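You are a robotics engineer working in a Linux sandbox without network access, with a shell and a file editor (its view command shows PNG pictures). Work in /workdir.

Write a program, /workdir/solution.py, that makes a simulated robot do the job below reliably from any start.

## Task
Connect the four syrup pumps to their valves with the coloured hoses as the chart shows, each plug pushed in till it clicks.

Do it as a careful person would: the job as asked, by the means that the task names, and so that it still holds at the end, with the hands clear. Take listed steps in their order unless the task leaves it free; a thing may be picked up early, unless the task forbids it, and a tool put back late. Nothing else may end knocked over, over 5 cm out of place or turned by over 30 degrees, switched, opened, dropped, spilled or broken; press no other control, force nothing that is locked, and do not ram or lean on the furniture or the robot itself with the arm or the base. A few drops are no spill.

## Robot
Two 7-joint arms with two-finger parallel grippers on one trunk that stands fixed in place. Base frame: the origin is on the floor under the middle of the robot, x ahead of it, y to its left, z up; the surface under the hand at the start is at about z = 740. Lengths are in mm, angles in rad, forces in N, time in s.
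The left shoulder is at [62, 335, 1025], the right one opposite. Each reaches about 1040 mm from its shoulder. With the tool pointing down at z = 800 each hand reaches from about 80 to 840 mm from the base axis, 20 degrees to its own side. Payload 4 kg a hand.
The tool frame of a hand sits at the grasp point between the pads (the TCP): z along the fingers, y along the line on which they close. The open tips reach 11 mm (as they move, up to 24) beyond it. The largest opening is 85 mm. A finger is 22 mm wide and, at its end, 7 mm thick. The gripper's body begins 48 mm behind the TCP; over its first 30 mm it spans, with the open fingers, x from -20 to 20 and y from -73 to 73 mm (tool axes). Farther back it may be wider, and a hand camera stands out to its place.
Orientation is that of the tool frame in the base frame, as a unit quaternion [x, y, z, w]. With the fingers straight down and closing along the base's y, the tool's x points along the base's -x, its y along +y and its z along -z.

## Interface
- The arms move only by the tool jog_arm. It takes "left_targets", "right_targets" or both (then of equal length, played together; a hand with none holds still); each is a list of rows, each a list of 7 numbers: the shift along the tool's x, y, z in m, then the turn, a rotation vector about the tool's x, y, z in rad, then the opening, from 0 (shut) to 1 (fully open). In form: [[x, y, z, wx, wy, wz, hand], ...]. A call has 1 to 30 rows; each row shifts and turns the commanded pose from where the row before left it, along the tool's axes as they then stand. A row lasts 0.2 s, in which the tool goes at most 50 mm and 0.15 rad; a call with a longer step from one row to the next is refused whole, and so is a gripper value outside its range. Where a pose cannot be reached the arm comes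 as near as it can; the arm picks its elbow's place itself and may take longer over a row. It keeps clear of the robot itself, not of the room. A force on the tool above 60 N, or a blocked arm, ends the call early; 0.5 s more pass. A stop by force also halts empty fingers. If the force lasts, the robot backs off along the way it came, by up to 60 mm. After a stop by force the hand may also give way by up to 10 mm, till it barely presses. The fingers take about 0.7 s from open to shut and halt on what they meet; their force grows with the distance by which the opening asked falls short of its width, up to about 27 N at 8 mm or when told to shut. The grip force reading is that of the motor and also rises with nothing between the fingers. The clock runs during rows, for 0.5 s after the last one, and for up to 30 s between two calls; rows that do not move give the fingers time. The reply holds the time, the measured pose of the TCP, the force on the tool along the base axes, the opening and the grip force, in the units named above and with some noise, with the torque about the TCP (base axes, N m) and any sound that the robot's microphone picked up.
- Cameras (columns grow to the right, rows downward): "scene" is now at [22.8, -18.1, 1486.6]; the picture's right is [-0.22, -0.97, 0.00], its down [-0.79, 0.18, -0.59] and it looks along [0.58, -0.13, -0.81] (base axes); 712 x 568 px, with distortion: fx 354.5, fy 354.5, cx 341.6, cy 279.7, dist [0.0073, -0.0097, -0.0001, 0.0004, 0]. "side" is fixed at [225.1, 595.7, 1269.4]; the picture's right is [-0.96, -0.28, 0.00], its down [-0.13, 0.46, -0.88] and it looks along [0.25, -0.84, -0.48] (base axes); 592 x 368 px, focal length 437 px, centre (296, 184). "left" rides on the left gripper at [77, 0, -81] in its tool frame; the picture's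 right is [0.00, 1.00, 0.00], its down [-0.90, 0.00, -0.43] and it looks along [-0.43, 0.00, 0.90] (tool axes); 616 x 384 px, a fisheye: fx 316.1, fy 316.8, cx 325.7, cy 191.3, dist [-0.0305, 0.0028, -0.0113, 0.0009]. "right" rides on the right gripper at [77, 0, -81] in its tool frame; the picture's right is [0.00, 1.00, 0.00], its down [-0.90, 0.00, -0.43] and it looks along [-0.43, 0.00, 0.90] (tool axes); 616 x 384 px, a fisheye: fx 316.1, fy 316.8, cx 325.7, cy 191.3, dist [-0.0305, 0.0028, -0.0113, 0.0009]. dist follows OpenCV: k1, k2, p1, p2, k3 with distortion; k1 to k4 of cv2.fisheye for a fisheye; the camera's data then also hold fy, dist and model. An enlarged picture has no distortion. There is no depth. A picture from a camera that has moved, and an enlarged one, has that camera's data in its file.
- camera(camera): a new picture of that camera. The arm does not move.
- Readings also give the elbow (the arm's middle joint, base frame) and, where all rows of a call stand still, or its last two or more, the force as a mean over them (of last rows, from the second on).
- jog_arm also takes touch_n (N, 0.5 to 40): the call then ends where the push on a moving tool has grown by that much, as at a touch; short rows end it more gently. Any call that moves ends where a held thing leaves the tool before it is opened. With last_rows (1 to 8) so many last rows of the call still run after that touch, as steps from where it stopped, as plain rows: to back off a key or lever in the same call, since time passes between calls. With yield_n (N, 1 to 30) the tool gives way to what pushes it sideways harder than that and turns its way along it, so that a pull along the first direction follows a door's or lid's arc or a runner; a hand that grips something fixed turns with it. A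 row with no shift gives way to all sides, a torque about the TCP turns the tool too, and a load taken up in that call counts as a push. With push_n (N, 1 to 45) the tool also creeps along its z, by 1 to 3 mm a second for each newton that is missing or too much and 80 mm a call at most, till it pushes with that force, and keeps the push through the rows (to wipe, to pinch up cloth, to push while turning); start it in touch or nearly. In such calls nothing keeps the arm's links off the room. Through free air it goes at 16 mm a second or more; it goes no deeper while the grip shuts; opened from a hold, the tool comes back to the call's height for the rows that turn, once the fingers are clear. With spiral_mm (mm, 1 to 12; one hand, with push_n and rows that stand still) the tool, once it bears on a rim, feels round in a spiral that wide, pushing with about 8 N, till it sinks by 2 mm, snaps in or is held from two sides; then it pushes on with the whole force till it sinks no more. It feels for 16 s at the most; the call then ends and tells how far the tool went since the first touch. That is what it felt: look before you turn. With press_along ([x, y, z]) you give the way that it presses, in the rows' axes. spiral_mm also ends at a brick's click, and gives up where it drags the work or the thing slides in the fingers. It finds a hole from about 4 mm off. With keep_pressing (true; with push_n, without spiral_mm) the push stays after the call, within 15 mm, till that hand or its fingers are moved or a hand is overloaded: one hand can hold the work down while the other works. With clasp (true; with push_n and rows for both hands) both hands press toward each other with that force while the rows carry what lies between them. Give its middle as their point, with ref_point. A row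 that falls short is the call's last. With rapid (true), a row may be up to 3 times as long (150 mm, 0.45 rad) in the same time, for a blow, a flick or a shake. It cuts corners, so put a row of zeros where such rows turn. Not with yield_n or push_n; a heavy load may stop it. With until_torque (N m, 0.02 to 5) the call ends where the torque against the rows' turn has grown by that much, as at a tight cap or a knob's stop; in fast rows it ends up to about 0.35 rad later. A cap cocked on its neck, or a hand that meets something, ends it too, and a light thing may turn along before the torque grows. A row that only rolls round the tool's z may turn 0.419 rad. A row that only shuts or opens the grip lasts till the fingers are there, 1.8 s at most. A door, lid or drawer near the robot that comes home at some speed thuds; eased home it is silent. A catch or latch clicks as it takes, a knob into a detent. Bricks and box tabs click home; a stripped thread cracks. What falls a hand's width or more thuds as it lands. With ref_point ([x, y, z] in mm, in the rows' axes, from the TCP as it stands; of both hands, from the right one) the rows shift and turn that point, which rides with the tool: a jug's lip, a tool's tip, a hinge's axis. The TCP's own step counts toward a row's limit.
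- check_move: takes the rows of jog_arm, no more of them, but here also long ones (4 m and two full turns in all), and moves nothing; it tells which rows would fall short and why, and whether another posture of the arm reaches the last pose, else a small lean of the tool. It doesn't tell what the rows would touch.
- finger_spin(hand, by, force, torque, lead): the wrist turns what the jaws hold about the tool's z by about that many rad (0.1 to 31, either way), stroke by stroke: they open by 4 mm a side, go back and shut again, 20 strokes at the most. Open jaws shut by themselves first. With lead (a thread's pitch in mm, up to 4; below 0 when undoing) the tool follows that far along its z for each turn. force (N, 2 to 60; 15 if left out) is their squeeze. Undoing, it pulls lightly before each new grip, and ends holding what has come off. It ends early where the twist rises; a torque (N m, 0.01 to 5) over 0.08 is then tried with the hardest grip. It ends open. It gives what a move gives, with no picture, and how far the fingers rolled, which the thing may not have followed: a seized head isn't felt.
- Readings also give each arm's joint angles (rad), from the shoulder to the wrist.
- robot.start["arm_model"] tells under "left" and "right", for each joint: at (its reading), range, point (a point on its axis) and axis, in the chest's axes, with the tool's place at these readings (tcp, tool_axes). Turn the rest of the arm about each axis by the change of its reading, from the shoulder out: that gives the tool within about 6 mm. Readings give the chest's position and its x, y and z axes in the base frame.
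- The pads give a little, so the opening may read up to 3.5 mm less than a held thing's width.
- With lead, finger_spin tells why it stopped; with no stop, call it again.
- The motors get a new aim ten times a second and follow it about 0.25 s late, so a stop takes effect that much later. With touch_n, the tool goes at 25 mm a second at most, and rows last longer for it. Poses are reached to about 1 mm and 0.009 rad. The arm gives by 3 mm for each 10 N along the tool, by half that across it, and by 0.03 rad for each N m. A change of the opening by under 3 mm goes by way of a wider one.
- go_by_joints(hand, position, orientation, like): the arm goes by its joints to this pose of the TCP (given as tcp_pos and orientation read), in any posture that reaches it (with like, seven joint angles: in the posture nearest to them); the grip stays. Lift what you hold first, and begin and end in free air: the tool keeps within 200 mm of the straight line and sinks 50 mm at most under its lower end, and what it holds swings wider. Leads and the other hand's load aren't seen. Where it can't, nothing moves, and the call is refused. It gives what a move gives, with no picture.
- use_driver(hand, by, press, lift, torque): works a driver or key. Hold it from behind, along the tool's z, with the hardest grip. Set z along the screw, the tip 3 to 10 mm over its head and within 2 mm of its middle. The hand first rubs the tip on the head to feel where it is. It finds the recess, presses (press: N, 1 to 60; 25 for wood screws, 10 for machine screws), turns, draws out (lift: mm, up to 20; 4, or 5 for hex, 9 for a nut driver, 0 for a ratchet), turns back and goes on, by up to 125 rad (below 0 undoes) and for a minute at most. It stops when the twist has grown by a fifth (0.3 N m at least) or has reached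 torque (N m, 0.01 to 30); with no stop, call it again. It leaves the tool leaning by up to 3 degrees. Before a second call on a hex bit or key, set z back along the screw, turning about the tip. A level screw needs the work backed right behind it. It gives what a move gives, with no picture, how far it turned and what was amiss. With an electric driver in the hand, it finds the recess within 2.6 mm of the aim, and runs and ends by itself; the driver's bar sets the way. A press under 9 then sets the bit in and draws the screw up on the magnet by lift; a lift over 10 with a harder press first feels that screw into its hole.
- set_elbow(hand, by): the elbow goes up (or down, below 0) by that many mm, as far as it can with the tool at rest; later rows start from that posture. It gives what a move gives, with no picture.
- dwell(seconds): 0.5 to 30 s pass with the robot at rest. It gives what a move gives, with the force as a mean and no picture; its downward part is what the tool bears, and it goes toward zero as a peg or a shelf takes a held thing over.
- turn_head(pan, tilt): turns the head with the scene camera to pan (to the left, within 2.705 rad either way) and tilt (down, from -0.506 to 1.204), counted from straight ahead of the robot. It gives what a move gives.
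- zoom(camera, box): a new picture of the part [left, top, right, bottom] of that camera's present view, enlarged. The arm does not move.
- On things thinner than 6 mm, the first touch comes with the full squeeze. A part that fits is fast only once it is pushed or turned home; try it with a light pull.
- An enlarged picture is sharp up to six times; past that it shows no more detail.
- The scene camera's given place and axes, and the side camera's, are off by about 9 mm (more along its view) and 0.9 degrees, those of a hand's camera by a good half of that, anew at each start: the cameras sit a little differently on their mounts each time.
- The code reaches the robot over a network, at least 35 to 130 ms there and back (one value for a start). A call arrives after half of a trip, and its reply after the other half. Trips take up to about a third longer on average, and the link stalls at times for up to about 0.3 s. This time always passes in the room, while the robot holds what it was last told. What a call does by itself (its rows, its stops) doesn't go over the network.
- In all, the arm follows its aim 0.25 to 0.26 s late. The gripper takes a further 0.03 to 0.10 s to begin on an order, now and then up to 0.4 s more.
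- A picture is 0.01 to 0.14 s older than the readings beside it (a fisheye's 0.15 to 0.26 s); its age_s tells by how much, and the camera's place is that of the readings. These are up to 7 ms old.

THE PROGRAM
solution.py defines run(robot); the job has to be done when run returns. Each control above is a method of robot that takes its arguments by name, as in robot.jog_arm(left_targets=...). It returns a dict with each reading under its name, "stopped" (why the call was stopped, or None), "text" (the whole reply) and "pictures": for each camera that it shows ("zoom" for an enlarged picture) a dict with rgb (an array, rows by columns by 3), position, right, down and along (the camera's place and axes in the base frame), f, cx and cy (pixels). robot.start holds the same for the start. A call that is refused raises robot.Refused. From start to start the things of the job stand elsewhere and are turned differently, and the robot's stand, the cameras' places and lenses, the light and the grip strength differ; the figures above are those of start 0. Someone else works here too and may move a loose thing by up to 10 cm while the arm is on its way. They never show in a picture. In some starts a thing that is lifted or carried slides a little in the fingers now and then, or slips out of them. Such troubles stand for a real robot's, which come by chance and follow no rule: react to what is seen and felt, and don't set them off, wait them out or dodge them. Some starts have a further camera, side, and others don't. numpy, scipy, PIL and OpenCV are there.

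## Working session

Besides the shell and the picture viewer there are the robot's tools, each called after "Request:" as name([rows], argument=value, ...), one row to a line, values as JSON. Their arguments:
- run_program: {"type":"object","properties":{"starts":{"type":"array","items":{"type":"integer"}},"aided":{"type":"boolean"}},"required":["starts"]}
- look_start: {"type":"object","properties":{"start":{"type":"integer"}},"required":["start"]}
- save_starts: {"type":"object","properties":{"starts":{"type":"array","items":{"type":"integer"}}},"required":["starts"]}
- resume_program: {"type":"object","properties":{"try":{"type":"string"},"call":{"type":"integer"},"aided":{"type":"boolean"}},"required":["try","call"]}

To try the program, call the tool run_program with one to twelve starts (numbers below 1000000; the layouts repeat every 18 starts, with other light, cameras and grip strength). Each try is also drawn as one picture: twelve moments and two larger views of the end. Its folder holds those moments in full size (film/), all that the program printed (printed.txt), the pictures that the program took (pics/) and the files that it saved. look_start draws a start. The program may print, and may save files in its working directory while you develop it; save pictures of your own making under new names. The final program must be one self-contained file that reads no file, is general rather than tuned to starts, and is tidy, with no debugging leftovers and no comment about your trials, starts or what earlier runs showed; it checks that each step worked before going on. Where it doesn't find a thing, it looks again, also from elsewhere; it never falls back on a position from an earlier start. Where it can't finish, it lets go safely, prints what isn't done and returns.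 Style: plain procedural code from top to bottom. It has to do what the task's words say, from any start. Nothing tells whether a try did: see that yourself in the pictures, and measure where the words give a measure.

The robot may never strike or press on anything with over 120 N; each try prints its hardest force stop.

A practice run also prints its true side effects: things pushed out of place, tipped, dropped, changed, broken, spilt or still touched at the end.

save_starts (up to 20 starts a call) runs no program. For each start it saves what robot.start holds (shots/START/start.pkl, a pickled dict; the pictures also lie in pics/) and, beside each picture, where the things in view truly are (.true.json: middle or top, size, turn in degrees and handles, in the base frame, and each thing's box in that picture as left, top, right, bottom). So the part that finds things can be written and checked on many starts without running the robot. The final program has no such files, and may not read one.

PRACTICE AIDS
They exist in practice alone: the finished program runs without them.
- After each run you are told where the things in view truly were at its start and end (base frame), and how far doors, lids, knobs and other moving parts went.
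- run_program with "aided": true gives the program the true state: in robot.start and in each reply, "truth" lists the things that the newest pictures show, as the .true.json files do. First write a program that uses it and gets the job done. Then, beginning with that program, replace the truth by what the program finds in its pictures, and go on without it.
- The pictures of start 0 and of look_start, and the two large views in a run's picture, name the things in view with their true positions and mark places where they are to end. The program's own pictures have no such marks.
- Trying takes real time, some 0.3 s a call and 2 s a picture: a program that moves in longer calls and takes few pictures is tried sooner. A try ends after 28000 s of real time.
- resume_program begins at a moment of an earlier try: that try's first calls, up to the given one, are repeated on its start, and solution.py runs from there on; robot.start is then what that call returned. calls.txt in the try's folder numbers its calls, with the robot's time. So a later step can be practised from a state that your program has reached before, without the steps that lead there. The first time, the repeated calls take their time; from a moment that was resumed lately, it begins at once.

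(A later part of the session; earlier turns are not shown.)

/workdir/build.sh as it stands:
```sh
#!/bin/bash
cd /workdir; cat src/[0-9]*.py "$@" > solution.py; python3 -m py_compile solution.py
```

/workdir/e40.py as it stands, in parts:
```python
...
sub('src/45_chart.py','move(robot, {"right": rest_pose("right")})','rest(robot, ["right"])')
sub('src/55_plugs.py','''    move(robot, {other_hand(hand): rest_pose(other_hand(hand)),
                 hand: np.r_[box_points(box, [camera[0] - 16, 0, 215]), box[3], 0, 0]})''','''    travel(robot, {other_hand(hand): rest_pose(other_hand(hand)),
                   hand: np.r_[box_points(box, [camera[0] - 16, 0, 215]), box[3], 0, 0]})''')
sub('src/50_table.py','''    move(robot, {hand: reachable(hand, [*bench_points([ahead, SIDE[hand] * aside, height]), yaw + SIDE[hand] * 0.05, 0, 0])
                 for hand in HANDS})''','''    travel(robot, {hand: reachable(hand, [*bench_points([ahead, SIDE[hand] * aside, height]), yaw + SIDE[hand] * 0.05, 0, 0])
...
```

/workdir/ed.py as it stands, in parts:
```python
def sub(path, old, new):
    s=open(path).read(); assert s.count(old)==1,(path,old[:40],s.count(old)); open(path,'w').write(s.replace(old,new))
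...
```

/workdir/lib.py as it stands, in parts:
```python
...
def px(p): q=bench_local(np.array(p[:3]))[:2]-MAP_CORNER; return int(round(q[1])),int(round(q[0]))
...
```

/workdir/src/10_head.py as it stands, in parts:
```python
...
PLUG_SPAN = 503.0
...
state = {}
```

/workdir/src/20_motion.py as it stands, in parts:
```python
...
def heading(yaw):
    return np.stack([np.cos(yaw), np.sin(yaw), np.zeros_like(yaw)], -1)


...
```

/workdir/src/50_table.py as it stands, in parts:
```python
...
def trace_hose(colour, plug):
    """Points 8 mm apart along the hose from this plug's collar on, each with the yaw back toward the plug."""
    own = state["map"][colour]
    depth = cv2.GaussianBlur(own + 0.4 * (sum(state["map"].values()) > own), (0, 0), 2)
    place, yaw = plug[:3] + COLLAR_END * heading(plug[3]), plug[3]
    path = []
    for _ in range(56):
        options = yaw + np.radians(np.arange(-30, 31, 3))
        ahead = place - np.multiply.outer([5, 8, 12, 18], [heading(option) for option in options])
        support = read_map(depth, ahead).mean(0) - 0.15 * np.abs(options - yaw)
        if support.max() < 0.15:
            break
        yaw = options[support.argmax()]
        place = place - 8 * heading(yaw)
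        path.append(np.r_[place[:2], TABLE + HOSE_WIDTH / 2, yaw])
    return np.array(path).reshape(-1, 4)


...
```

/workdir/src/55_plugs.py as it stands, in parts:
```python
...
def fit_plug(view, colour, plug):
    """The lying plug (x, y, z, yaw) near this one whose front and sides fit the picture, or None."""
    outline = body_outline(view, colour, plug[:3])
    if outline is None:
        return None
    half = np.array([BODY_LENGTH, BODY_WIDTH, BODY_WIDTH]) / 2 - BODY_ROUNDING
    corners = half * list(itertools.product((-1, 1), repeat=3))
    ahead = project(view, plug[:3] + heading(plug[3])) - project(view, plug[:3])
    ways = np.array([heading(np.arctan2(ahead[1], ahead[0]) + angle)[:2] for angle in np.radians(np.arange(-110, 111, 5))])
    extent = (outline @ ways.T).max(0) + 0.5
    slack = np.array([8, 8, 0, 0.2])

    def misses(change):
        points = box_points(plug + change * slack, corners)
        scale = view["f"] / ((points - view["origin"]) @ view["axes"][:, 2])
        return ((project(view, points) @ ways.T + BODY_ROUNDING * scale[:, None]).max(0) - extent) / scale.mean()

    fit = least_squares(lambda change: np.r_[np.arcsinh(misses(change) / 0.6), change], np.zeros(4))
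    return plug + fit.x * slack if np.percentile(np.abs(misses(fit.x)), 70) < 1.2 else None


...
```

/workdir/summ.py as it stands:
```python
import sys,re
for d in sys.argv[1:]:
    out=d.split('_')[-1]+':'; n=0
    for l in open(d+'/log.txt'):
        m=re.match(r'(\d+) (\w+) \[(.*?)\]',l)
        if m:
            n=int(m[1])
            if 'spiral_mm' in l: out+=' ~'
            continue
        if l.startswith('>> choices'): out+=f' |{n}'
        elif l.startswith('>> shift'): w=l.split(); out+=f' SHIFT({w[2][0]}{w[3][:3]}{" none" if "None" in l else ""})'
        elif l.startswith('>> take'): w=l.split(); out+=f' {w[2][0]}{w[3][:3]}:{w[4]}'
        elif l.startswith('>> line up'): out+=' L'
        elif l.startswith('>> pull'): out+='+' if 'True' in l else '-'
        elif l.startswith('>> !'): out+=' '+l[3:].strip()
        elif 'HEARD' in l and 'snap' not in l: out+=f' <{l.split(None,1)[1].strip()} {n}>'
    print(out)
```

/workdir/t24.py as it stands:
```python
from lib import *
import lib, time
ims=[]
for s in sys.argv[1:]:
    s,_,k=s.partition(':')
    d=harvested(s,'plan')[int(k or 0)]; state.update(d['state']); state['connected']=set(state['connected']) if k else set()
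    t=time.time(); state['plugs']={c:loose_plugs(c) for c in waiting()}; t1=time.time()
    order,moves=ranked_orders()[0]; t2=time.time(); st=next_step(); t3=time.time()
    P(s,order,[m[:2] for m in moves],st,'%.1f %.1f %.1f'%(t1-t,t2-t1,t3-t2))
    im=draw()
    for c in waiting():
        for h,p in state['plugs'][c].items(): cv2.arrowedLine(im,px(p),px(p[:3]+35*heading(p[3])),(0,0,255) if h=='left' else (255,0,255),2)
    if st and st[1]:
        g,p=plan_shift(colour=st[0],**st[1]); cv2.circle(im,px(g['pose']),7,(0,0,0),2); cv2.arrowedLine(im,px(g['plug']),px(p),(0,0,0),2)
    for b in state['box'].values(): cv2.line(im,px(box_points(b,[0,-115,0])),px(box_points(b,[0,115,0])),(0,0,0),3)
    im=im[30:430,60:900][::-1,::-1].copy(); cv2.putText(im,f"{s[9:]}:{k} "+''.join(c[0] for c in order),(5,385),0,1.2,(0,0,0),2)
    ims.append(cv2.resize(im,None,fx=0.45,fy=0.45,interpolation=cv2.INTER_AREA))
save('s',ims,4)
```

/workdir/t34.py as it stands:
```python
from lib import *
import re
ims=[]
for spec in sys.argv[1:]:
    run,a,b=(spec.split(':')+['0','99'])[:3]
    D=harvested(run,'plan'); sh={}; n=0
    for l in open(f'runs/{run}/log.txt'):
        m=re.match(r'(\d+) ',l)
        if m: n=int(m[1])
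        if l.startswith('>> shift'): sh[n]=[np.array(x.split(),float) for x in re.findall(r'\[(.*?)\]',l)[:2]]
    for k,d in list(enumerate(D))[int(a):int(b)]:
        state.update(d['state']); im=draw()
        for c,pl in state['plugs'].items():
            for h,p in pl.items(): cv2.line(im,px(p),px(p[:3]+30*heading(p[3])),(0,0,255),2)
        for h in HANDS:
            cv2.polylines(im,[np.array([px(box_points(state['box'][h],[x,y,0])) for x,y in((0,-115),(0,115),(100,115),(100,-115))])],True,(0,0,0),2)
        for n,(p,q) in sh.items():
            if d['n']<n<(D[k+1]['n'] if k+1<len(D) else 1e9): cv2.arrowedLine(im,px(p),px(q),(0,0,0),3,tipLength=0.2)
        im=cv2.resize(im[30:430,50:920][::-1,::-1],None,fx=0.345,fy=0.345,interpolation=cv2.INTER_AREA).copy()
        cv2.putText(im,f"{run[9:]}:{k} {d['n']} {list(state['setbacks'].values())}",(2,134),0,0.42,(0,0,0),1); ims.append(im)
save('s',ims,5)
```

```bash
cd /workdir; python3 - <<'E'
from ed import *
sub('src/50_table.py','[heading(option) for option in options]','heading(options)')
sub('src/55_plugs.py','np.array([heading(np.arctan2(ahead[1], ahead[0]) + angle)[:2] for angle in np.radians(np.arange(-110, 111, 5))])','heading(np.arctan2(ahead[1], ahead[0]) + np.radians(np.arange(-110, 111, 5)))[:, :2]')
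s=open('t24.py').read()
s=s.replace("t=time.time(); state['plugs']","state['setbacks']={c:min(v,int(os.environ.get('SB',9))) for c,v in state['setbacks'].items()}; t=time.time(); state['plugs']")
s=s.replace("cv2.arrowedLine(im,px(g['plug']),px(p),(0,0,0),2)","cv2.arrowedLine(im,px(g['plug']),px(p),(0,0,0),2); cv2.circle(im,px(p[:3]-PLUG_SPAN*heading(p[3])),10,(255,255,255),3)")
open('t24.py','w').write(s)
E
SB=2 python3 t24.py 014_start23:{6,7,11,16,17,18,19,21,23,25,28,29} 014_start27:{5,6,7} 014_start25:6
```

```text
014_start23 ('red', 'yellow', 'green', 'brown') [('red', 'right')] ('red', {'hand': 'left', 'drag': True}) 3.2 0.4 0.7
014_start23 ('red', 'yellow', 'green', 'brown') [] ('red', None) 2.0 0.3 0.3
014_start23 ('yellow', 'brown', 'red') [('yellow', 'left')] ('yellow', {'hand': 'right', 'drag': True}) 1.9 0.4 0.7
014_start23 ('yellow',) [('yellow', 'left')] ('yellow', {'hand': 'right', 'drag': True}) 0.5 0.1 0.5
014_start23 ('yellow',) [('yellow', 'left')] ('yellow', {'hand': 'right', 'drag': True}) 0.7 0.1 0.4
014_start23 ('yellow',) [('yellow', 'left')] ('yellow', {'hand': 'right', 'drag': True}) 0.8 0.1 0.4
014_start23 ('yellow',) [('yellow', 'left')] ('yellow', {'hand': 'right', 'drag': True}) 0.7 0.1 0.4
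014_start23 ('yellow',) [('yellow', 'left')] ('yellow', {'hand': 'right', 'drag': True}) 0.6 0.1 0.4
014_start23 ('yellow',) [('yellow', 'left')] ('yellow', {'hand': 'right', 'drag': True}) 0.6 0.1 0.4
014_start23 ('yellow',) [('yellow', 'left')] ('yellow', {'hand': 'right', 'drag': True}) 0.5 0.1 0.4
014_start23 ('yellow',) [('yellow', 'left')] ('yellow', {'hand': 'right', 'drag': True}) 0.5 0.1 0.5
014_start23 ('yellow',) [('yellow', 'left')] ('yellow', {'hand': 'right', 'drag': True}) 0.6 0.1 0.5
014_start27 ('red',) [('red', 'left')] ('red', {'hand': 'left', 'before': ()}) 0.7 0.1 0.5
014_start27 ('red',) [('red', 'left')] ('red', {'hand': 'right', 'drag': True}) 0.5 0.1 0.5
014_start27 ('red',) [('red', 'left')] ('red', {'hand': 'right', 'drag': True}) 0.7 0.1 0.6
014_start25 ('yellow',) [] ('yellow', None) 1.7 0.1 0.1
```

View /workdir/v/s.png

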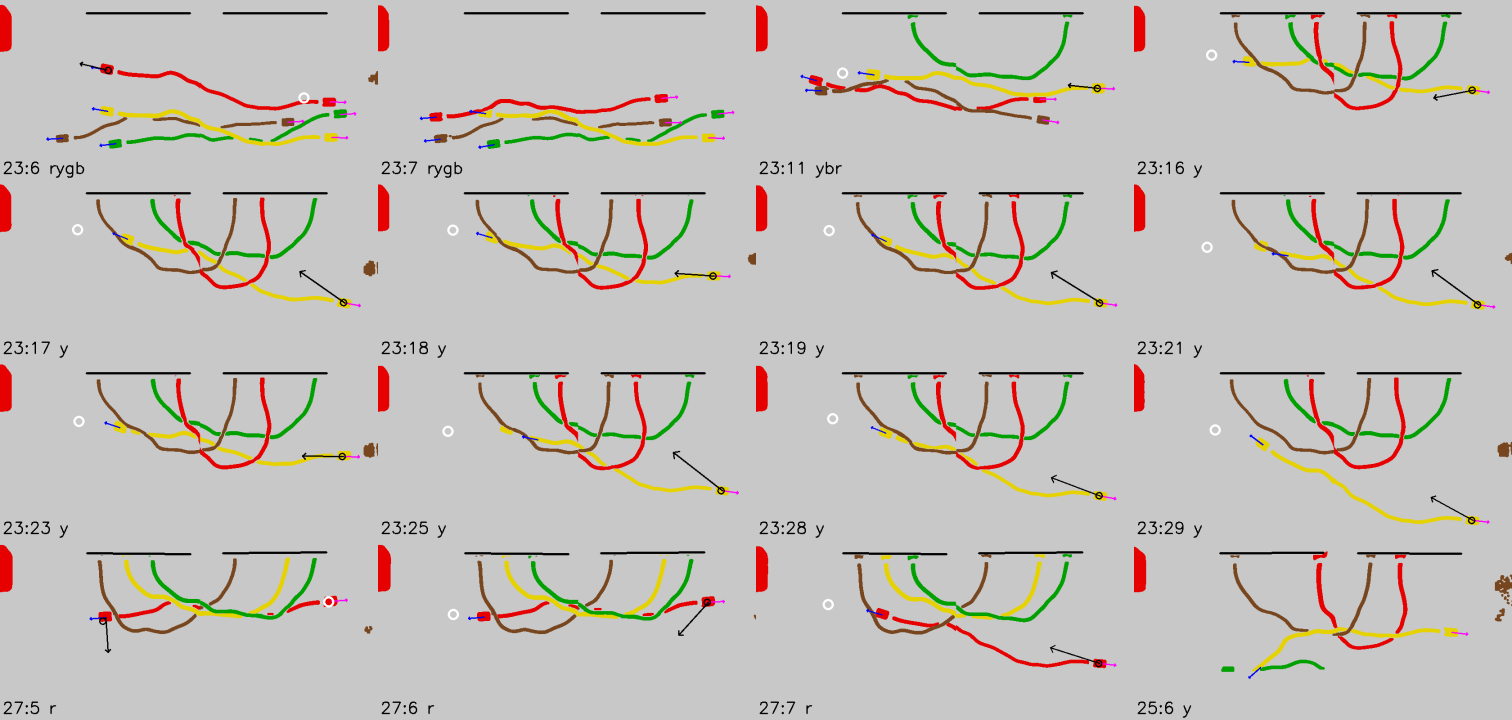

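```bash
cd /workdir; ./build.sh dev_log.py; rm -rf src_015; cp -r src src_015; python3 -c "import solution"
```

```text
(no output)
```

Request:
run_program(starts=[12,25,23,21,41,42,43,45,31,32,33,18])

```text
start 12: the program ran to its end; ended at 312 s after 203 calls; force stops 0; side effects: none; picture: runs/015_start12/film.png
truly, at the start (base frame, mm): brown hose middle [332.0, -79.0, 745.0]; brown plug middle [384.0, 175.0, 749.0], turned -12.0 degrees; brown plug middle [280.0, -332.0, 749.0], turned 168.0 degrees; yellow hose middle [467.0, -77.0, 753.0]; yellow plug middle [455.0, 183.0, 750.0], turned -87.0 degrees; yellow plug middle [454.0, -338.0, 750.0], turned 85.0 degrees; green hose middle [329.0, -20.0, 747.0]; green plug middle [380.0, 237.0, 749.0], turned -6.0 degrees; green plug middle [331.0, -279.0, 749.0], turned 174.0 degrees; red hose middle [478.0, 4.0, 745.0]; red plug middle [567.0, 247.0, 749.0], turned -21.0 degrees; red plug middle [398.0, -241.0, 749.0], turned 164.0 degrees; scrap tray middle [550.0, 350.0, 754.0], turned -90.0 degrees
truly, at the end (base frame, mm): brown hose middle [466.0, -68.0, 774.0]; brown plug middle [584.0, 95.0, 785.0], turned -89.0 degrees; brown plug middle [584.0, -210.0, 785.0], turned -91.0 degrees; yellow hose middle [480.0, -141.0, 768.0]; yellow plug middle [584.0, 40.0, 785.0], turned 172.0 degrees; yellow plug middle [584.0, -319.0, 785.0], turned -51.0 degrees; green hose middle [476.0, -196.0, 774.0]; green plug middle [584.0, -15.0, 785.0], turned -88.0 degrees; green plug middle [584.0, -374.0, 785.0], turned -92.0 degrees; red hose middle [453.0, -185.0, 763.0]; red plug middle [584.0, -70.0, 785.0], turned -90.0 degrees; red plug middle [583.0, -265.0, 785.0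], turned -90.0 degrees; thumb nut middle [480.0, 486.0, 832.0], turned -90.0 degrees; clamp plate middle [480.0, 550.0, 820.0], turned -90.0 degrees; scrap tray middle [550.0, 350.0, 754.0], turned -90.0 degrees
{'left': array([589. ,  14.2, 738.9,  -0. ]), 'right': array([ 589.3, -292.6,  740.9,   -0. ])} {'brown': {'left': 0, 'right': 0}, 'yellow': {'left': 1, 'right': 2}, 'green': {'left': 2, 'right': 3}, 'red': {'left': 3, 'right': 1}}
All four hoses are connected.

start 25: the program ran to its end; ended at 378 s after 237 calls; force stops 0; side effects: none; picture: runs/015_start25/film.png
truly, at the start (base frame, mm): brown hose middle [367.0, -141.0, 745.0]; brown plug middle [368.0, 119.0, 749.0], turned 0.0 degrees; brown plug middle [364.0, -399.0, 749.0], turned 180.0 degrees; yellow hose middle [547.0, -209.0, 745.0]; yellow plug middle [556.0, 50.0, 749.0], turned -2.0 degrees; yellow plug middle [537.0, -468.0, 749.0], turned 178.0 degrees; green hose middle [308.0, -131.0, 745.0]; green plug middle [294.0, 128.0, 749.0], turned 3.0 degrees; green plug middle [322.0, -389.0, 749.0], turned -177.0 degrees; red hose middle [428.0, -233.0, 745.0]; red plug middle [481.0, 21.0, 749.0], turned -12.0 degrees; red plug middle [375.0, -486.0, 749.0], turned 168.0 degrees; hose chart middle [818.0, -177.0, 873.0], turned -89.0 degrees
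truly, at the end (base frame, mm): brown hose middle [467.0, -119.0, 772.0]; brown plug middle [584.0, 45.0, 785.0], turned -89.0 degrees; brown plug middle [584.0, -260.0, 785.0], turned -91.0 degrees; yellow hose middle [481.0, -196.0, 773.0]; yellow plug middle [584.0, -10.0, 785.0], turned -88.0 degrees; yellow plug middle [583.0, -369.0, 785.0], turned -93.0 degrees; green hose middle [479.0, -251.0, 780.0]; green plug middle [583.0, -65.0, 785.0], turned -88.0 degrees; green plug middle [584.0, -424.0, 785.0], turned -92.0 degrees; red hose middle [454.0, -235.0, 761.0]; red plug middle [584.0, -120.0, 785.0], turned -90.0 degrees; red plug middle [584.0, -315.0, 785.0], turned -90.0 degrees; thumb nut middle [480.0, 436.0, 832.0], turned -90.0 degrees; clamp plate middle [480.0, 500.0, 820.0], turned -90.0 degrees; scrap tray middle [550.0, 300.0, 754.0], turned -90.0 degrees; leaflet middle [764.0, 500.0, 873.0], turned -90.0 degrees
{'left': array([590. , -36.6, 739. ,   0. ]), 'right': array([ 589.8, -341.4,  740.7,    0. ])} {'brown': {'left': 0, 'right': 0}, 'yellow': {'left': 1, 'right': 2}, 'green': {'left': 2, 'right': 3}, 'red': {'left': 3, 'right': 1}}
All four hoses are connected.

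start 23: the program ran to its end; ended at 403 s after 263 calls; force stops 0; side effects: none; picture: runs/015_start23/film.png
truly, at the start (base frame, mm): brown hose middle [442.0, -17.0, 745.0]; brown plug middle [410.0, 238.0, 749.0], turned 4.0 degrees; brown plug middle [447.0, -279.0, 749.0], turned -176.0 degrees; yellow hose middle [584.0, 8.0, 748.0]; yellow plug middle [522.0, 261.0, 749.0], turned 10.0 degrees; yellow plug middle [660.0, -240.0, 750.0], turned -163.0 degrees; green hose middle [430.0, -140.0, 745.0]; green plug middle [428.0, 122.0, 749.0], turned 4.0 degrees; green plug middle [466.0, -395.0, 749.0], turned -175.0 degrees; red hose middle [596.0, -123.0, 745.0]; red plug middle [679.0, 123.0, 749.0], turned -19.0 degrees; red plug middle [517.0, -369.0, 749.0], turned 164.0 degrees
truly, at the end (base frame, mm): brown hose middle [566.0, -18.0, 770.0]; brown plug middle [684.0, 145.0, 785.0], turned -90.0 degrees; brown plug middle [684.0, -160.0, 785.0], turned -91.0 degrees; yellow hose middle [583.0, -96.0, 766.0]; yellow plug middle [684.0, 90.0, 785.0], turned -88.0 degrees; yellow plug middle [684.0, -269.0, 785.0], turned -92.0 degrees; green hose middle [579.0, -152.0, 778.0]; green plug middle [684.0, 35.0, 785.0], turned -88.0 degrees; green plug middle [684.0, -324.0, 785.0], turned -92.0 degrees; red hose middle [553.0, -133.0, 764.0]; red plug middle [684.0, -20.0, 785.0], turned -90.0 degrees; red plug middle [684.0, -215.0, 785.0], turned -90.0 degrees; thumb nut middle [580.0, 536.0, 832.0], turned -90.0 degrees; clamp plate middle [580.0, 600.0, 820.0], turned -90.0 degrees; scrap tray middle [650.0, 400.0, 754.0], turned -90.0 degrees
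{'left': array([691.2,  62.9, 740.7,  -0. ]), 'right': array([ 690.5, -241.3,  741.9,   -0. ])} {'brown': {'left': 0, 'right': 0}, 'yellow': {'left': 1, 'right': 2}, 'green': {'left': 2, 'right': 3}, 'red': {'left': 3, 'right': 1}}
All four hoses are connected.

start 21: the program ran to its end; ended at 363 s after 231 calls; force stops 0; side effects: none; picture: runs/015_start21/film.png
truly, at the start (base frame, mm): brown hose middle [577.0, -28.0, 757.0]; brown plug middle [529.0, 227.0, 750.0], turned -85.0 degrees; brown plug middle [668.0, -271.0, 749.0], turned 115.0 degrees; yellow hose middle [606.0, -92.0, 745.0]; yellow plug middle [620.0, 167.0, 749.0], turned -3.0 degrees; yellow plug middle [592.0, -350.0, 749.0], turned 177.0 degrees; green hose middle [428.0, -122.0, 745.0]; green plug middle [414.0, 137.0, 749.0], turned 3.0 degrees; green plug middle [441.0, -380.0, 749.0], turned -177.0 degrees; red hose middle [456.0, 9.0, 745.0]; red plug middle [395.0, 261.0, 749.0], turned 13.0 degrees; red plug middle [516.0, -243.0, 749.0], turned -167.0 degrees; scrap tray middle [650.0, 400.0, 754.0], turned -90.0 degrees
truly, at the end (base frame, mm): brown hose middle [568.0, -19.0, 765.0]; brown plug middle [684.0, 145.0, 785.0], turned -89.0 degrees; brown plug middle [684.0, -159.0, 785.0], turned -91.0 degrees; yellow hose middle [582.0, -97.0, 766.0]; yellow plug middle [683.0, 90.0, 785.0], turned -88.0 degrees; yellow plug middle [684.0, -269.0, 785.0], turned -92.0 degrees; green hose middle [580.0, -151.0, 778.0]; green plug middle [684.0, 35.0, 785.0], turned -88.0 degrees; green plug middle [684.0, -324.0, 785.0], turned -92.0 degrees; red hose middle [553.0, -134.0, 766.0]; red plug middle [684.0, -20.0, 785.0], turned -90.0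 degrees; red plug middle [684.0, -215.0, 785.0], turned -90.0 degrees; thumb nut middle [580.0, 536.0, 832.0], turned -90.0 degrees; water valve middle [580.0, 568.0, 795.0], turned -90.0 degrees; clamp plate middle [580.0, 600.0, 820.0], turned -90.0 degrees; scrap tray middle [650.0, 400.0, 754.0], turned -90.0 degrees
{'left': array([689.3,  61.6, 739. ,   0. ]), 'right': array([ 689.7, -240.6,  740.2,    0. ])} {'brown': {'left': 0, 'right': 0}, 'yellow': {'left': 1, 'right': 2}, 'green': {'left': 2, 'right': 3}, 'red': {'left': 3, 'right': 1}}
All four hoses are connected.

start 41: the program ran to its end; ended at 635 s after 385 calls; force stops 0; side effects: none; picture: runs/015_start41/film.png
truly, at the start (base frame, mm): brown hose middle [442.0, -17.0, 745.0]; brown plug middle [410.0, 238.0, 749.0], turned 4.0 degrees; brown plug middle [447.0, -279.0, 749.0], turned -176.0 degrees; yellow hose middle [584.0, 8.0, 748.0]; yellow plug middle [522.0, 261.0, 749.0], turned 10.0 degrees; yellow plug middle [660.0, -240.0, 750.0], turned -163.0 degrees; green hose middle [430.0, -140.0, 745.0]; green plug middle [428.0, 122.0, 749.0], turned 4.0 degrees; green plug middle [466.0, -395.0, 749.0], turned -175.0 degrees; red hose middle [596.0, -123.0, 745.0]; red plug middle [679.0, 123.0, 749.0], turned -19.0 degrees; red plug middle [517.0, -369.0, 749.0], turned 164.0 degrees
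truly, at the end (base frame, mm): brown hose middle [566.0, -20.0, 776.0]; brown plug middle [684.0, 145.0, 785.0], turned -89.0 degrees; brown plug middle [684.0, -160.0, 785.0], turned -90.0 degrees; yellow hose middle [583.0, -98.0, 766.0]; yellow plug middle [684.0, 90.0, 785.0], turned -87.0 degrees; yellow plug middle [684.0, -269.0, 785.0], turned -92.0 degrees; green hose middle [579.0, -150.0, 777.0]; green plug middle [684.0, 35.0, 785.0], turned -88.0 degrees; green plug middle [684.0, -324.0, 785.0], turned -93.0 degrees; red hose middle [553.0, -134.0, 764.0]; red plug middle [684.0, -20.0, 785.0], turned -90.0 degrees; red plug middle [684.0, -215.0, 785.0], turned -90.0 degrees; thumb nut middle [580.0, 536.0, 832.0], turned -90.0 degrees; water valve middle [580.0, 568.0, 795.0], turned -90.0 degrees; clamp plate middle [580.0, 600.0, 820.0], turned -90.0 degrees; scrap tray middle [650.0, 400.0, 754.0], turned -90.0 degrees
{'left': array([690.3,  63.3, 737.7,   0. ]), 'right': array([ 690.2, -241.8,  739.9,    0. ])} {'brown': {'left': 0, 'right': 0}, 'yellow': {'left': 1, 'right': 2}, 'green': {'left': 2, 'right': 3}, 'red': {'left': 3, 'right': 1}}
All four hoses are connected.

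start 42: the program ran to its end; ended at 351 s after 221 calls; force stops 0; side effects: none; picture: runs/015_start42/film.png
truly, at the start (base frame, mm): brown hose middle [534.0, -29.0, 745.0]; brown plug middle [502.0, 228.0, 749.0], turned 7.0 degrees; brown plug middle [566.0, -286.0, 749.0], turned -173.0 degrees; yellow hose middle [590.0, -52.0, 745.0]; yellow plug middle [545.0, 204.0, 749.0], turned 10.0 degrees; yellow plug middle [638.0, -306.0, 749.0], turned -168.0 degrees; green hose middle [431.0, -118.0, 745.0]; green plug middle [446.0, 141.0, 749.0], turned -3.0 degrees; green plug middle [417.0, -377.0, 749.0], turned 177.0 degrees; red hose middle [612.0, -117.0, 750.0]; red plug middle [623.0, 145.0, 749.0], turned 1.0 degrees; red plug middle [600.0, -375.0, 749.0], turned 180.0 degrees
truly, at the end (base frame, mm): brown hose middle [568.0, -69.0, 762.0]; brown plug middle [684.0, 95.0, 785.0], turned -88.0 degrees; brown plug middle [683.0, -209.0, 785.0], turned -91.0 degrees; yellow hose middle [585.0, -149.0, 781.0]; yellow plug middle [684.0, 40.0, 785.0], turned -88.0 degrees; yellow plug middle [684.0, -319.0, 785.0], turned -92.0 degrees; green hose middle [577.0, -196.0, 778.0]; green plug middle [684.0, -15.0, 785.0], turned -89.0 degrees; green plug middle [683.0, -374.0, 785.0], turned -93.0 degrees; red hose middle [553.0, -178.0, 765.0]; red plug middle [684.0, -70.0, 785.0], turned -90.0 degrees; red plug middle [684.0, -265.0, 785.0], turned -90.0 degrees; thumb nut middle [580.0, 486.0, 832.0], turned -90.0 degrees; clamp plate middle [580.0, 550.0, 820.0], turned -90.0 degrees; water valve middle [580.0, 518.0, 795.0], turned -90.0 degrees; clogged valve middle [580.0, 582.0, 795.0], turned -90.0 degrees
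{'left': array([690.1,  13.8, 739.6,  -0. ]), 'right': array([ 691. , -292.1,  741.9,    0. ])} {'brown': {'left': 0, 'right': 0}, 'yellow': {'left': 1, 'right': 2}, 'green': {'left': 2, 'right': 3}, 'red': {'left': 3, 'right': 1}}
All four hoses are connected.

start 43: the program ran to its end; ended at 405 s after 238 calls; force stops 0; side effects: none; picture: runs/015_start43/film.png
truly, at the start (base frame, mm): brown hose middle [366.0, -141.0, 745.0]; brown plug middle [368.0, 118.0, 749.0], turned 0.0 degrees; brown plug middle [364.0, -400.0, 749.0], turned 180.0 degrees; yellow hose middle [547.0, -209.0, 745.0]; yellow plug middle [556.0, 50.0, 749.0], turned -2.0 degrees; yellow plug middle [537.0, -468.0, 749.0], turned 178.0 degrees; green hose middle [308.0, -131.0, 745.0]; green plug middle [295.0, 128.0, 749.0], turned 3.0 degrees; green plug middle [321.0, -389.0, 749.0], turned -177.0 degrees; red hose middle [428.0, -233.0, 745.0]; red plug middle [481.0, 21.0, 749.0], turned -12.0 degrees; red plug middle [374.0, -486.0, 749.0], turned 168.0 degrees; scrap tray middle [550.0, 300.0, 754.0], turned -90.0 degrees; thumb nut middle [480.0, 436.0, 832.0], turned -90.0 degrees
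truly, at the end (base frame, mm): brown hose middle [466.0, -119.0, 772.0]; brown plug middle [584.0, 45.0, 785.0], turned -89.0 degrees; brown plug middle [584.0, -260.0, 785.0], turned -91.0 degrees; yellow hose middle [481.0, -197.0, 773.0]; yellow plug middle [584.0, -11.0, 785.0], turned -88.0 degrees; yellow plug middle [583.0, -369.0, 785.0], turned -93.0 degrees; green hose middle [480.0, -252.0, 780.0]; green plug middle [584.0, -66.0, 785.0], turned -88.0 degrees; green plug middle [584.0, -425.0, 785.0], turned -91.0 degrees; red hose middle [454.0, -234.0, 761.0]; red plug middle [584.0, -120.0, 785.0], turned -90.0 degrees; red plug middle [584.0, -315.0, 785.0], turned -90.0 degrees; thumb nut middle [480.0, 436.0, 832.0], turned -90.0 degrees; clamp plate middle [480.0, 500.0, 820.0], turned -90.0 degrees; scrap tray middle [550.0, 300.0, 754.0], turned -90.0 degrees; leaflet middle [764.0, 500.0, 873.0], turned -90.0 degrees
{'left': array([589.3, -35.9, 741.7,   0. ]), 'right': array([ 589.8, -341.2,  738.8,    0. ])} {'brown': {'left': 0, 'right': 0}, 'yellow': {'left': 1, 'right': 2}, 'green': {'left': 2, 'right': 3}, 'red': {'left': 3, 'right': 1}}
All four hoses are connected.

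start 45: the program ran to its end; ended at 378 s after 227 calls; force stops 0; side effects: none; picture: runs/015_start45/film.png
truly, at the start (base frame, mm): brown hose middle [563.0, -41.0, 750.0]; brown plug middle [523.0, 215.0, 750.0], turned -171.0 degrees; brown plug middle [608.0, -297.0, 750.0], turned 11.0 degrees; yellow hose middle [457.0, -37.0, 745.0]; yellow plug middle [405.0, 217.0, 749.0], turned 11.0 degrees; yellow plug middle [509.0, -291.0, 749.0], turned -168.0 degrees; green hose middle [345.0, -193.0, 745.0]; green plug middle [346.0, 66.0, 749.0], turned 0.0 degrees; green plug middle [344.0, -452.0, 749.0], turned 180.0 degrees; red hose middle [554.0, -144.0, 745.0]; red plug middle [472.0, 98.0, 749.0], turned 24.0 degrees; red plug middle [594.0, -401.0, 749.0], turned -177.0 degrees
truly, at the end (base frame, mm): brown hose middle [519.0, -47.0, 765.0]; brown plug middle [634.0, 95.0, 785.0], turned 91.0 degrees; brown plug middle [634.0, -209.0, 785.0], turned 89.0 degrees; yellow hose middle [532.0, -148.0, 769.0]; yellow plug middle [634.0, 40.0, 785.0], turned -88.0 degrees; yellow plug middle [634.0, -319.0, 785.0], turned -92.0 degrees; green hose middle [529.0, -200.0, 780.0]; green plug middle [634.0, -15.0, 785.0], turned -88.0 degrees; green plug middle [634.0, -374.0, 785.0], turned -92.0 degrees; red hose middle [502.0, -183.0, 769.0]; red plug middle [634.0, -70.0, 785.0], turned -90.0 degrees; red plug middle [633.0, -265.0, 785.0], turned -90.0 degrees; thumb nut middle [530.0, 486.0, 832.0], turned -90.0 degrees; clamp plate middle [530.0, 550.0, 820.0], turned -90.0 degrees; scrap tray middle [600.0, 350.0, 754.0], turned -90.0 degrees
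{'left': array([639.4,  12. , 739.9,   0. ]), 'right': array([ 639.5, -291.3,  740. ,   -0. ])} {'brown': {'left': 0, 'right': 0}, 'yellow': {'left': 1, 'right': 2}, 'green': {'left': 2, 'right': 3}, 'red': {'left': 3, 'right': 1}}
All four hoses are connected.

start 31: the program ran to its end; ended at 318 s after 214 calls; force stops 0; side effects: none; picture: runs/015_start31/film.png
truly, at the start (base frame, mm): brown hose middle [527.0, 27.0, 745.0]; brown plug middle [541.0, 286.0, 749.0], turned -3.0 degrees; brown plug middle [513.0, -231.0, 749.0], turned 177.0 degrees; yellow hose middle [628.0, 55.0, 745.0]; yellow plug middle [602.0, 313.0, 749.0], turned 6.0 degrees; yellow plug middle [655.0, -202.0, 749.0], turned -174.0 degrees; green hose middle [403.0, 80.0, 745.0]; green plug middle [417.0, 339.0, 749.0], turned -3.0 degrees; green plug middle [389.0, -178.0, 749.0], turned 177.0 degrees; red hose middle [466.0, 5.0, 745.0]; red plug middle [484.0, 263.0, 749.0], turned -4.0 degrees; red plug middle [447.0, -253.0, 749.0], turned 176.0 degrees
truly, at the end (base frame, mm): brown hose middle [568.0, 31.0, 765.0]; brown plug middle [684.0, 195.0, 785.0], turned -89.0 degrees; brown plug middle [684.0, -110.0, 785.0], turned -91.0 degrees; yellow hose middle [583.0, -47.0, 767.0]; yellow plug middle [684.0, 140.0, 785.0], turned -88.0 degrees; yellow plug middle [684.0, -219.0, 785.0], turned -92.0 degrees; green hose middle [580.0, -101.0, 777.0]; green plug middle [684.0, 85.0, 785.0], turned -88.0 degrees; green plug middle [684.0, -274.0, 785.0], turned -92.0 degrees; red hose middle [553.0, -83.0, 766.0]; red plug middle [684.0, 30.0, 785.0], turned -90.0 degrees; red plug middle [684.0, -165.0, 785.0], turned -90.0 degrees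; thumb nut middle [580.0, 586.0, 832.0], turned -90.0 degrees; scrap tray middle [650.0, 450.0, 754.0], turned -90.0 degrees; water valve middle [580.0, 618.0, 795.0], turned -90.0 degrees; clamp plate middle [580.0, 650.0, 820.0], turned -90.0 degrees
{'left': array([688.8, 114.1, 738.9,  -0. ]), 'right': array([ 690.9, -191. ,  740.4,   -0. ])} {'brown': {'left': 0, 'right': 0}, 'yellow': {'left': 1, 'right': 2}, 'green': {'left': 2, 'right': 3}, 'red': {'left': 3, 'right': 1}}
All four hoses are connected.

start 32: the program ran to its end; ended at 1076 s after 572 calls; force stops 0; side effects: none; picture: runs/015_start32/film.png
truly, at the start (base frame, mm): brown hose middle [353.0, -75.0, 745.0]; brown plug middle [343.0, 184.0, 749.0], turned 2.0 degrees; brown plug middle [363.0, -333.0, 749.0], turned -178.0 degrees; yellow hose middle [534.0, -234.0, 745.0]; yellow plug middle [542.0, 25.0, 749.0], turned -2.0 degrees; yellow plug middle [527.0, -493.0, 749.0], turned 178.0 degrees; green hose middle [432.0, -82.0, 745.0]; green plug middle [464.0, 175.0, 749.0], turned -7.0 degrees; green plug middle [400.0, -339.0, 749.0], turned 173.0 degrees; red hose middle [433.0, -151.0, 747.0]; red plug middle [429.0, 107.0, 749.0], turned -2.0 degrees; red plug middle [416.0, -410.0, 749.0], turned 178.0 degrees
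truly, at the end (base frame, mm): brown hose middle [468.0, -118.0, 762.0]; brown plug middle [584.0, 45.0, 785.0], turned -89.0 degrees; brown plug middle [584.0, -260.0, 785.0], turned -91.0 degrees; yellow hose middle [480.0, -183.0, 773.0]; yellow plug middle [584.0, -11.0, 785.0], turned 92.0 degrees; yellow plug middle [583.0, -369.0, 784.0], turned 88.0 degrees; green hose middle [479.0, -250.0, 782.0]; green plug middle [584.0, -65.0, 785.0], turned -89.0 degrees; green plug middle [584.0, -424.0, 785.0], turned -92.0 degrees; red hose middle [451.0, -231.0, 771.0]; red plug middle [583.0, -120.0, 785.0], turned -91.0 degrees; red plug middle [584.0, -315.0, 785.0], turned -89.0 degrees; thumb nut middle [480.0, 436.0, 832.0], turned -90.0 degrees; clamp plate middle [480.0, 500.0, 820.0], turned -90.0 degrees; scrap tray middle [550.0, 300.0, 754.0], turned -90.0 degrees; leaflet middle [764.0, 500.0, 873.0], turned -90.0 degrees
{'left': array([589.2, -34.6, 736.8,  -0. ]), 'right': array([ 589.8, -342.9,  739.2,    0. ])} {'brown': {'left': 0, 'right': 0}, 'yellow': {'left': 1, 'right': 2}, 'green': {'left': 2, 'right': 3}, 'red': {'left': 3, 'right': 1}}
All four hoses are connected.

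start 33: the program ran to its end; ended at 422 s after 269 calls; force stops 0; side effects: none; picture: runs/015_start33/film.png
truly, at the start (base frame, mm): brown hose middle [405.0, 45.0, 745.0]; brown plug middle [438.0, 302.0, 749.0], turned -7.0 degrees; brown plug middle [372.0, -211.0, 749.0], turned 173.0 degrees; yellow hose middle [515.0, 46.0, 745.0]; yellow plug middle [556.0, 302.0, 749.0], turned -10.0 degrees; yellow plug middle [476.0, -210.0, 749.0], turned 171.0 degrees; green hose middle [326.0, -37.0, 745.0]; green plug middle [366.0, 219.0, 749.0], turned -9.0 degrees; green plug middle [286.0, -293.0, 749.0], turned 171.0 degrees; red hose middle [548.0, -45.0, 745.0]; red plug middle [576.0, 213.0, 749.0], turned -5.0 degrees; red plug middle [518.0, -302.0, 749.0], turned 174.0 degrees; hose chart middle [823.0, -47.0, 873.0], turned -91.0 degrees
truly, at the end (base frame, mm): brown hose middle [466.0, 32.0, 775.0]; brown plug middle [584.0, 195.0, 785.0], turned -89.0 degrees; brown plug middle [584.0, -110.0, 785.0], turned -91.0 degrees; yellow hose middle [480.0, -47.0, 776.0]; yellow plug middle [583.0, 139.0, 785.0], turned -88.0 degrees; yellow plug middle [584.0, -219.0, 785.0], turned -92.0 degrees; green hose middle [479.0, -100.0, 782.0]; green plug middle [584.0, 85.0, 785.0], turned -89.0 degrees; green plug middle [584.0, -274.0, 785.0], turned -92.0 degrees; red hose middle [454.0, -52.0, 764.0]; red plug middle [584.0, 30.0, 785.0], turned 90.0 degrees; red plug middle [584.0, -165.0, 785.0], turned 90.0 degrees; thumb nut middle [480.0, 586.0, 832.0], turned -90.0 degrees; scrap tray middle [550.0, 450.0, 754.0], turned -90.0 degrees; clamp plate middle [480.0, 650.0, 820.0], turned -90.0 degrees
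{'left': array([589.6, 111.9, 740.2,  -0. ]), 'right': array([ 590.9, -190.7,  743.9,   -0. ])} {'brown': {'left': 0, 'right': 0}, 'yellow': {'left': 1, 'right': 2}, 'green': {'left': 2, 'right': 3}, 'red': {'left': 3, 'right': 1}}
All four hoses are connected.

start 18: the program ran to its end; ended at 457 s after 281 calls; force stops 0; side effects: none; picture: runs/015_start18/film.png
truly, at the start (base frame, mm): brown hose middle [480.0, -94.0, 745.0]; brown plug middle [515.0, 163.0, 749.0], turned -8.0 degrees; brown plug middle [445.0, -350.0, 749.0], turned 172.0 degrees; yellow hose middle [550.0, -146.0, 745.0]; yellow plug middle [566.0, 113.0, 749.0], turned -3.0 degrees; yellow plug middle [535.0, -404.0, 749.0], turned 177.0 degrees; green hose middle [391.0, -211.0, 745.0]; green plug middle [385.0, 48.0, 749.0], turned 1.0 degrees; green plug middle [396.0, -470.0, 749.0], turned -179.0 degrees; red hose middle [508.0, -207.0, 745.0]; red plug middle [528.0, 51.0, 749.0], turned -5.0 degrees; red plug middle [488.0, -465.0, 749.0], turned 176.0 degrees; scrap tray middle [600.0, 300.0, 754.0], turned -90.0 degrees; thumb nut middle [530.0, 436.0, 832.0], turned -90.0 degrees
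truly, at the end (base frame, mm): brown hose middle [517.0, -118.0, 770.0]; brown plug middle [634.0, 45.0, 785.0], turned -89.0 degrees; brown plug middle [634.0, -259.0, 785.0], turned -91.0 degrees; yellow hose middle [533.0, -197.0, 766.0]; yellow plug middle [634.0, -10.0, 785.0], turned -88.0 degrees; yellow plug middle [634.0, -369.0, 785.0], turned -92.0 degrees; green hose middle [530.0, -251.0, 778.0]; green plug middle [634.0, -65.0, 785.0], turned -88.0 degrees; green plug middle [634.0, -424.0, 785.0], turned -92.0 degrees; red hose middle [503.0, -234.0, 764.0]; red plug middle [634.0, -120.0, 785.0], turned -90.0 degrees; red plug middle [634.0, -315.0, 785.0], turned -90.0 degrees; thumb nut middle [530.0, 436.0, 832.0], turned -90.0 degrees; clamp plate middle [530.0, 500.0, 820.0], turned -90.0 degrees; scrap tray middle [600.0, 300.0, 754.0], turned -90.0 degrees
{'left': array([639.9, -36.4, 739.4,  -0. ]), 'right': array([ 640.4, -340.5,  740.1,    0. ])} {'brown': {'left': 0, 'right': 0}, 'yellow': {'left': 1, 'right': 2}, 'green': {'left': 2, 'right': 3}, 'red': {'left': 3, 'right': 1}}
All four hoses are connected.
```

```bash
cd /workdir; python3 summ.py runs/015_start*; for s in 32 41 18; do python3 harvest.py 015_start$s src_015 & done; wait; python3 t34.py 015_start32
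```

```text
start12: |29 lyel:-0.8 ryel:0.3 L+ L+ |72 lred:-0.3 rred:0.4 L+ L+ |113 lgre:0.0 rgre:-0.3 L+ L+ |156 ! strayed right lbro:0.2 rbro:0.1 L+ L+
start18: |29 lyel:0.9 ryel:0.0 L+ L+ |70 SHIFT(lred) lred:0.4 |87 lred:1.3 rred:0.5 L ~+ L+ |130 SHIFT(rbro) rbro:0.3 |147 lbro:0.5 rbro:-1.1 ! lay down ['left'] |180 SHIFT(lbro) lbro:-0.8 |197 lbro:0.4 rbro:0.2 L+ L+ |238 lgre:-0.2 rgre:-1.3 L+ L+
start21: |29 SHIFT(rbro) rhos:-0.6 |45 lyel:-0.3 ryel:-0.5 L+ L+ |86 SHIFT(rbro) rbro:0.1 |103 lbro:-0.3 rbro:-0.2 L+ L+ |145 lred:0.2 rred:-0.7 L+ L+ |187 lgre:-0.6 rgre:0.7 L+ L+
start23: |29 SHIFT(ryel) ryel:0.7 |46 SHIFT(lred) lhos:-0.1 |62 SHIFT(lred) lred:0.1 |79 lyel:0.4 ryel:-1.6 L+ L+ |120 SHIFT(rred) rred:-0.1 |137 lred:-0.8 rred:-0.3 L+ L+ |179 lbro:-0.5 rbro:-1.3 L+ L+ |220 lgre:-0.1 rgre:0.6 L+ L+
start25: |29 lred:-0.3 rred:-0.5 L+ L+ |72 SHIFT(lyel) lyel:0.1 |89 SHIFT(ryel) ryel:-0.3 |106 lyel:-0.0 ryel:1.1 L+ L ~+ |150 lbro:-1.1 rbro:-0.3 L+ L+ |193 lgre:-0.7 rgre:0.4 L+ L+
start31: |29 SHIFT(ryel) ryel:-0.1 |46 lyel:-0.5 ryel:-0.1 L+ L+ |87 lbro:0.3 rbro:0.2 L+ L+ |128 lred:-0.0 rred:-0.3 L+ L+ |169 lgre:0.7 rgre:-1.0 L+ L ~+
start32: |29 SHIFT(lyel) lyel:10.4 |42 SHIFT(lyel) lyel:10.1 |55 SHIFT(lyel) lyel:10.6 |68 SHIFT(lyel) lhos:0.7 |84 SHIFT(rbro) rhos:-0.3 |100 SHIFT(lbro) lbro:-0.6 |117 SHIFT(lyel) lyel:1.3 |134 SHIFT(lbro) lbro:-0.9 |151 ! hover lost |156 SHIFT(lbro) lbro:-1.0 |173 lbro:-0.1 rbro:0.8 L ~+ L+ |217 |217 SHIFT(rgre) rgre:7.8 |230 |230 ! strayed right SHIFT(rgre) rgre:7.8 |246 |246 SHIFT(lgre) lgre:-0.4 |263 |263 SHIFT(rgre) rgre:6.5 |276 |276 SHIFT(rgre) rgre:0.5 |293 ! not there [388.4 158.4 746.8   1.3] [386.5 150.8 746.8   1.5] SHIFT(lgre) lgre:0.8 |319 ! hover moved SHIFT(lyel) lhos:-0.9 |337 SHIFT(lyel) lyel:-0.8 |352 SHIFT(lyel) lyel:0.5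 |369 lyel:-0.4 ryel:-0.2 <thud 388> ! lay down ['left'] |403 SHIFT(rred) rhos:0.4 |419 lyel:0.1 ryel:0.1 L ~+ L+ |462 SHIFT(lred) lred:0.1 |479 lred:-0.3 rred:1.4 L ~+ L+ |522 ! strayed right lgre:0.8 rgre:0.3 L ~+ L ~+
start33: |29 SHIFT(lred) lhos:0.5 |45 SHIFT(rred) rred:-0.2 |62 SHIFT(rred) rred:0.1 |79 SHIFT(lred) lhos:0.3 |95 lred:0.3 rred:1.0 L+ L+ |137 lyel:-0.5 ryel:0.5 L+ L+ |179 lbro:-0.2 rbro:0.1 L ~+ L+ |223 lgre:-0.3 rgre:1.5 L ~+ L+
start41: |29 SHIFT(ryel) ryel:0.5 |46 SHIFT(lred) lhos:0.3 |62 SHIFT(lred) lred:-0.7 |79 SHIFT(ryel) ryel:1.5 |96 lyel:0.5 ryel:-0.2 <thud 115> ! lay down ['right'] |130 SHIFT(lred) lred:-1.2 |147 lred:-1.1 rred:-0.7 ! lay down ['left'] |180 lyel:0.6 ryel:0.0 L ~+ L+ |223 SHIFT(rred) rhos:-0.1 |239 lred:-0.3 rred:-0.0 L+ L+ |280 SHIFT(lgre) lgre:1.0 |297 lgre:0.4 rgre:0.6 L ~+ L+ |340 lbro:-0.2 rbro:0.0 L ~+ L+
start42: |29 lbro:0.7 rbro:1.2 L ~+ L+ |72 lred:0.2 rred:0.5 L+ L+ |114 SHIFT(ryel) ryel:0.0 |131 lyel:0.3 ryel:-0.7 L ~+ L ~+ |176 lgre:-1.1 rgre:0.5 L ~+ L+
start43: |29 lred:0.6 rred:0.1 L+ L ~+ |73 SHIFT(lyel) lyel:-2.0 |90 SHIFT(ryel) ryel:0.4 |107 lyel:1.4 ryel:0.3 L+ L ~+ |150 lbro:0.7 rbro:0.7 L+ L ~+ |194 lgre:-0.1 rgre:-0.4 L+ L+
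start45: |29 SHIFT(rbro) rhos:-0.4 |45 SHIFT(rbro) rhos:0.6 |61 lbro:0.6 rbro:-0.5 L+ L+ |102 lyel:-0.8 ryel:-0.2 L+ L+ |143 lred:-0.4 rred:0.3 L+ L+ |184 lgre:-0.5 rgre:-0.6 L+ L+
```

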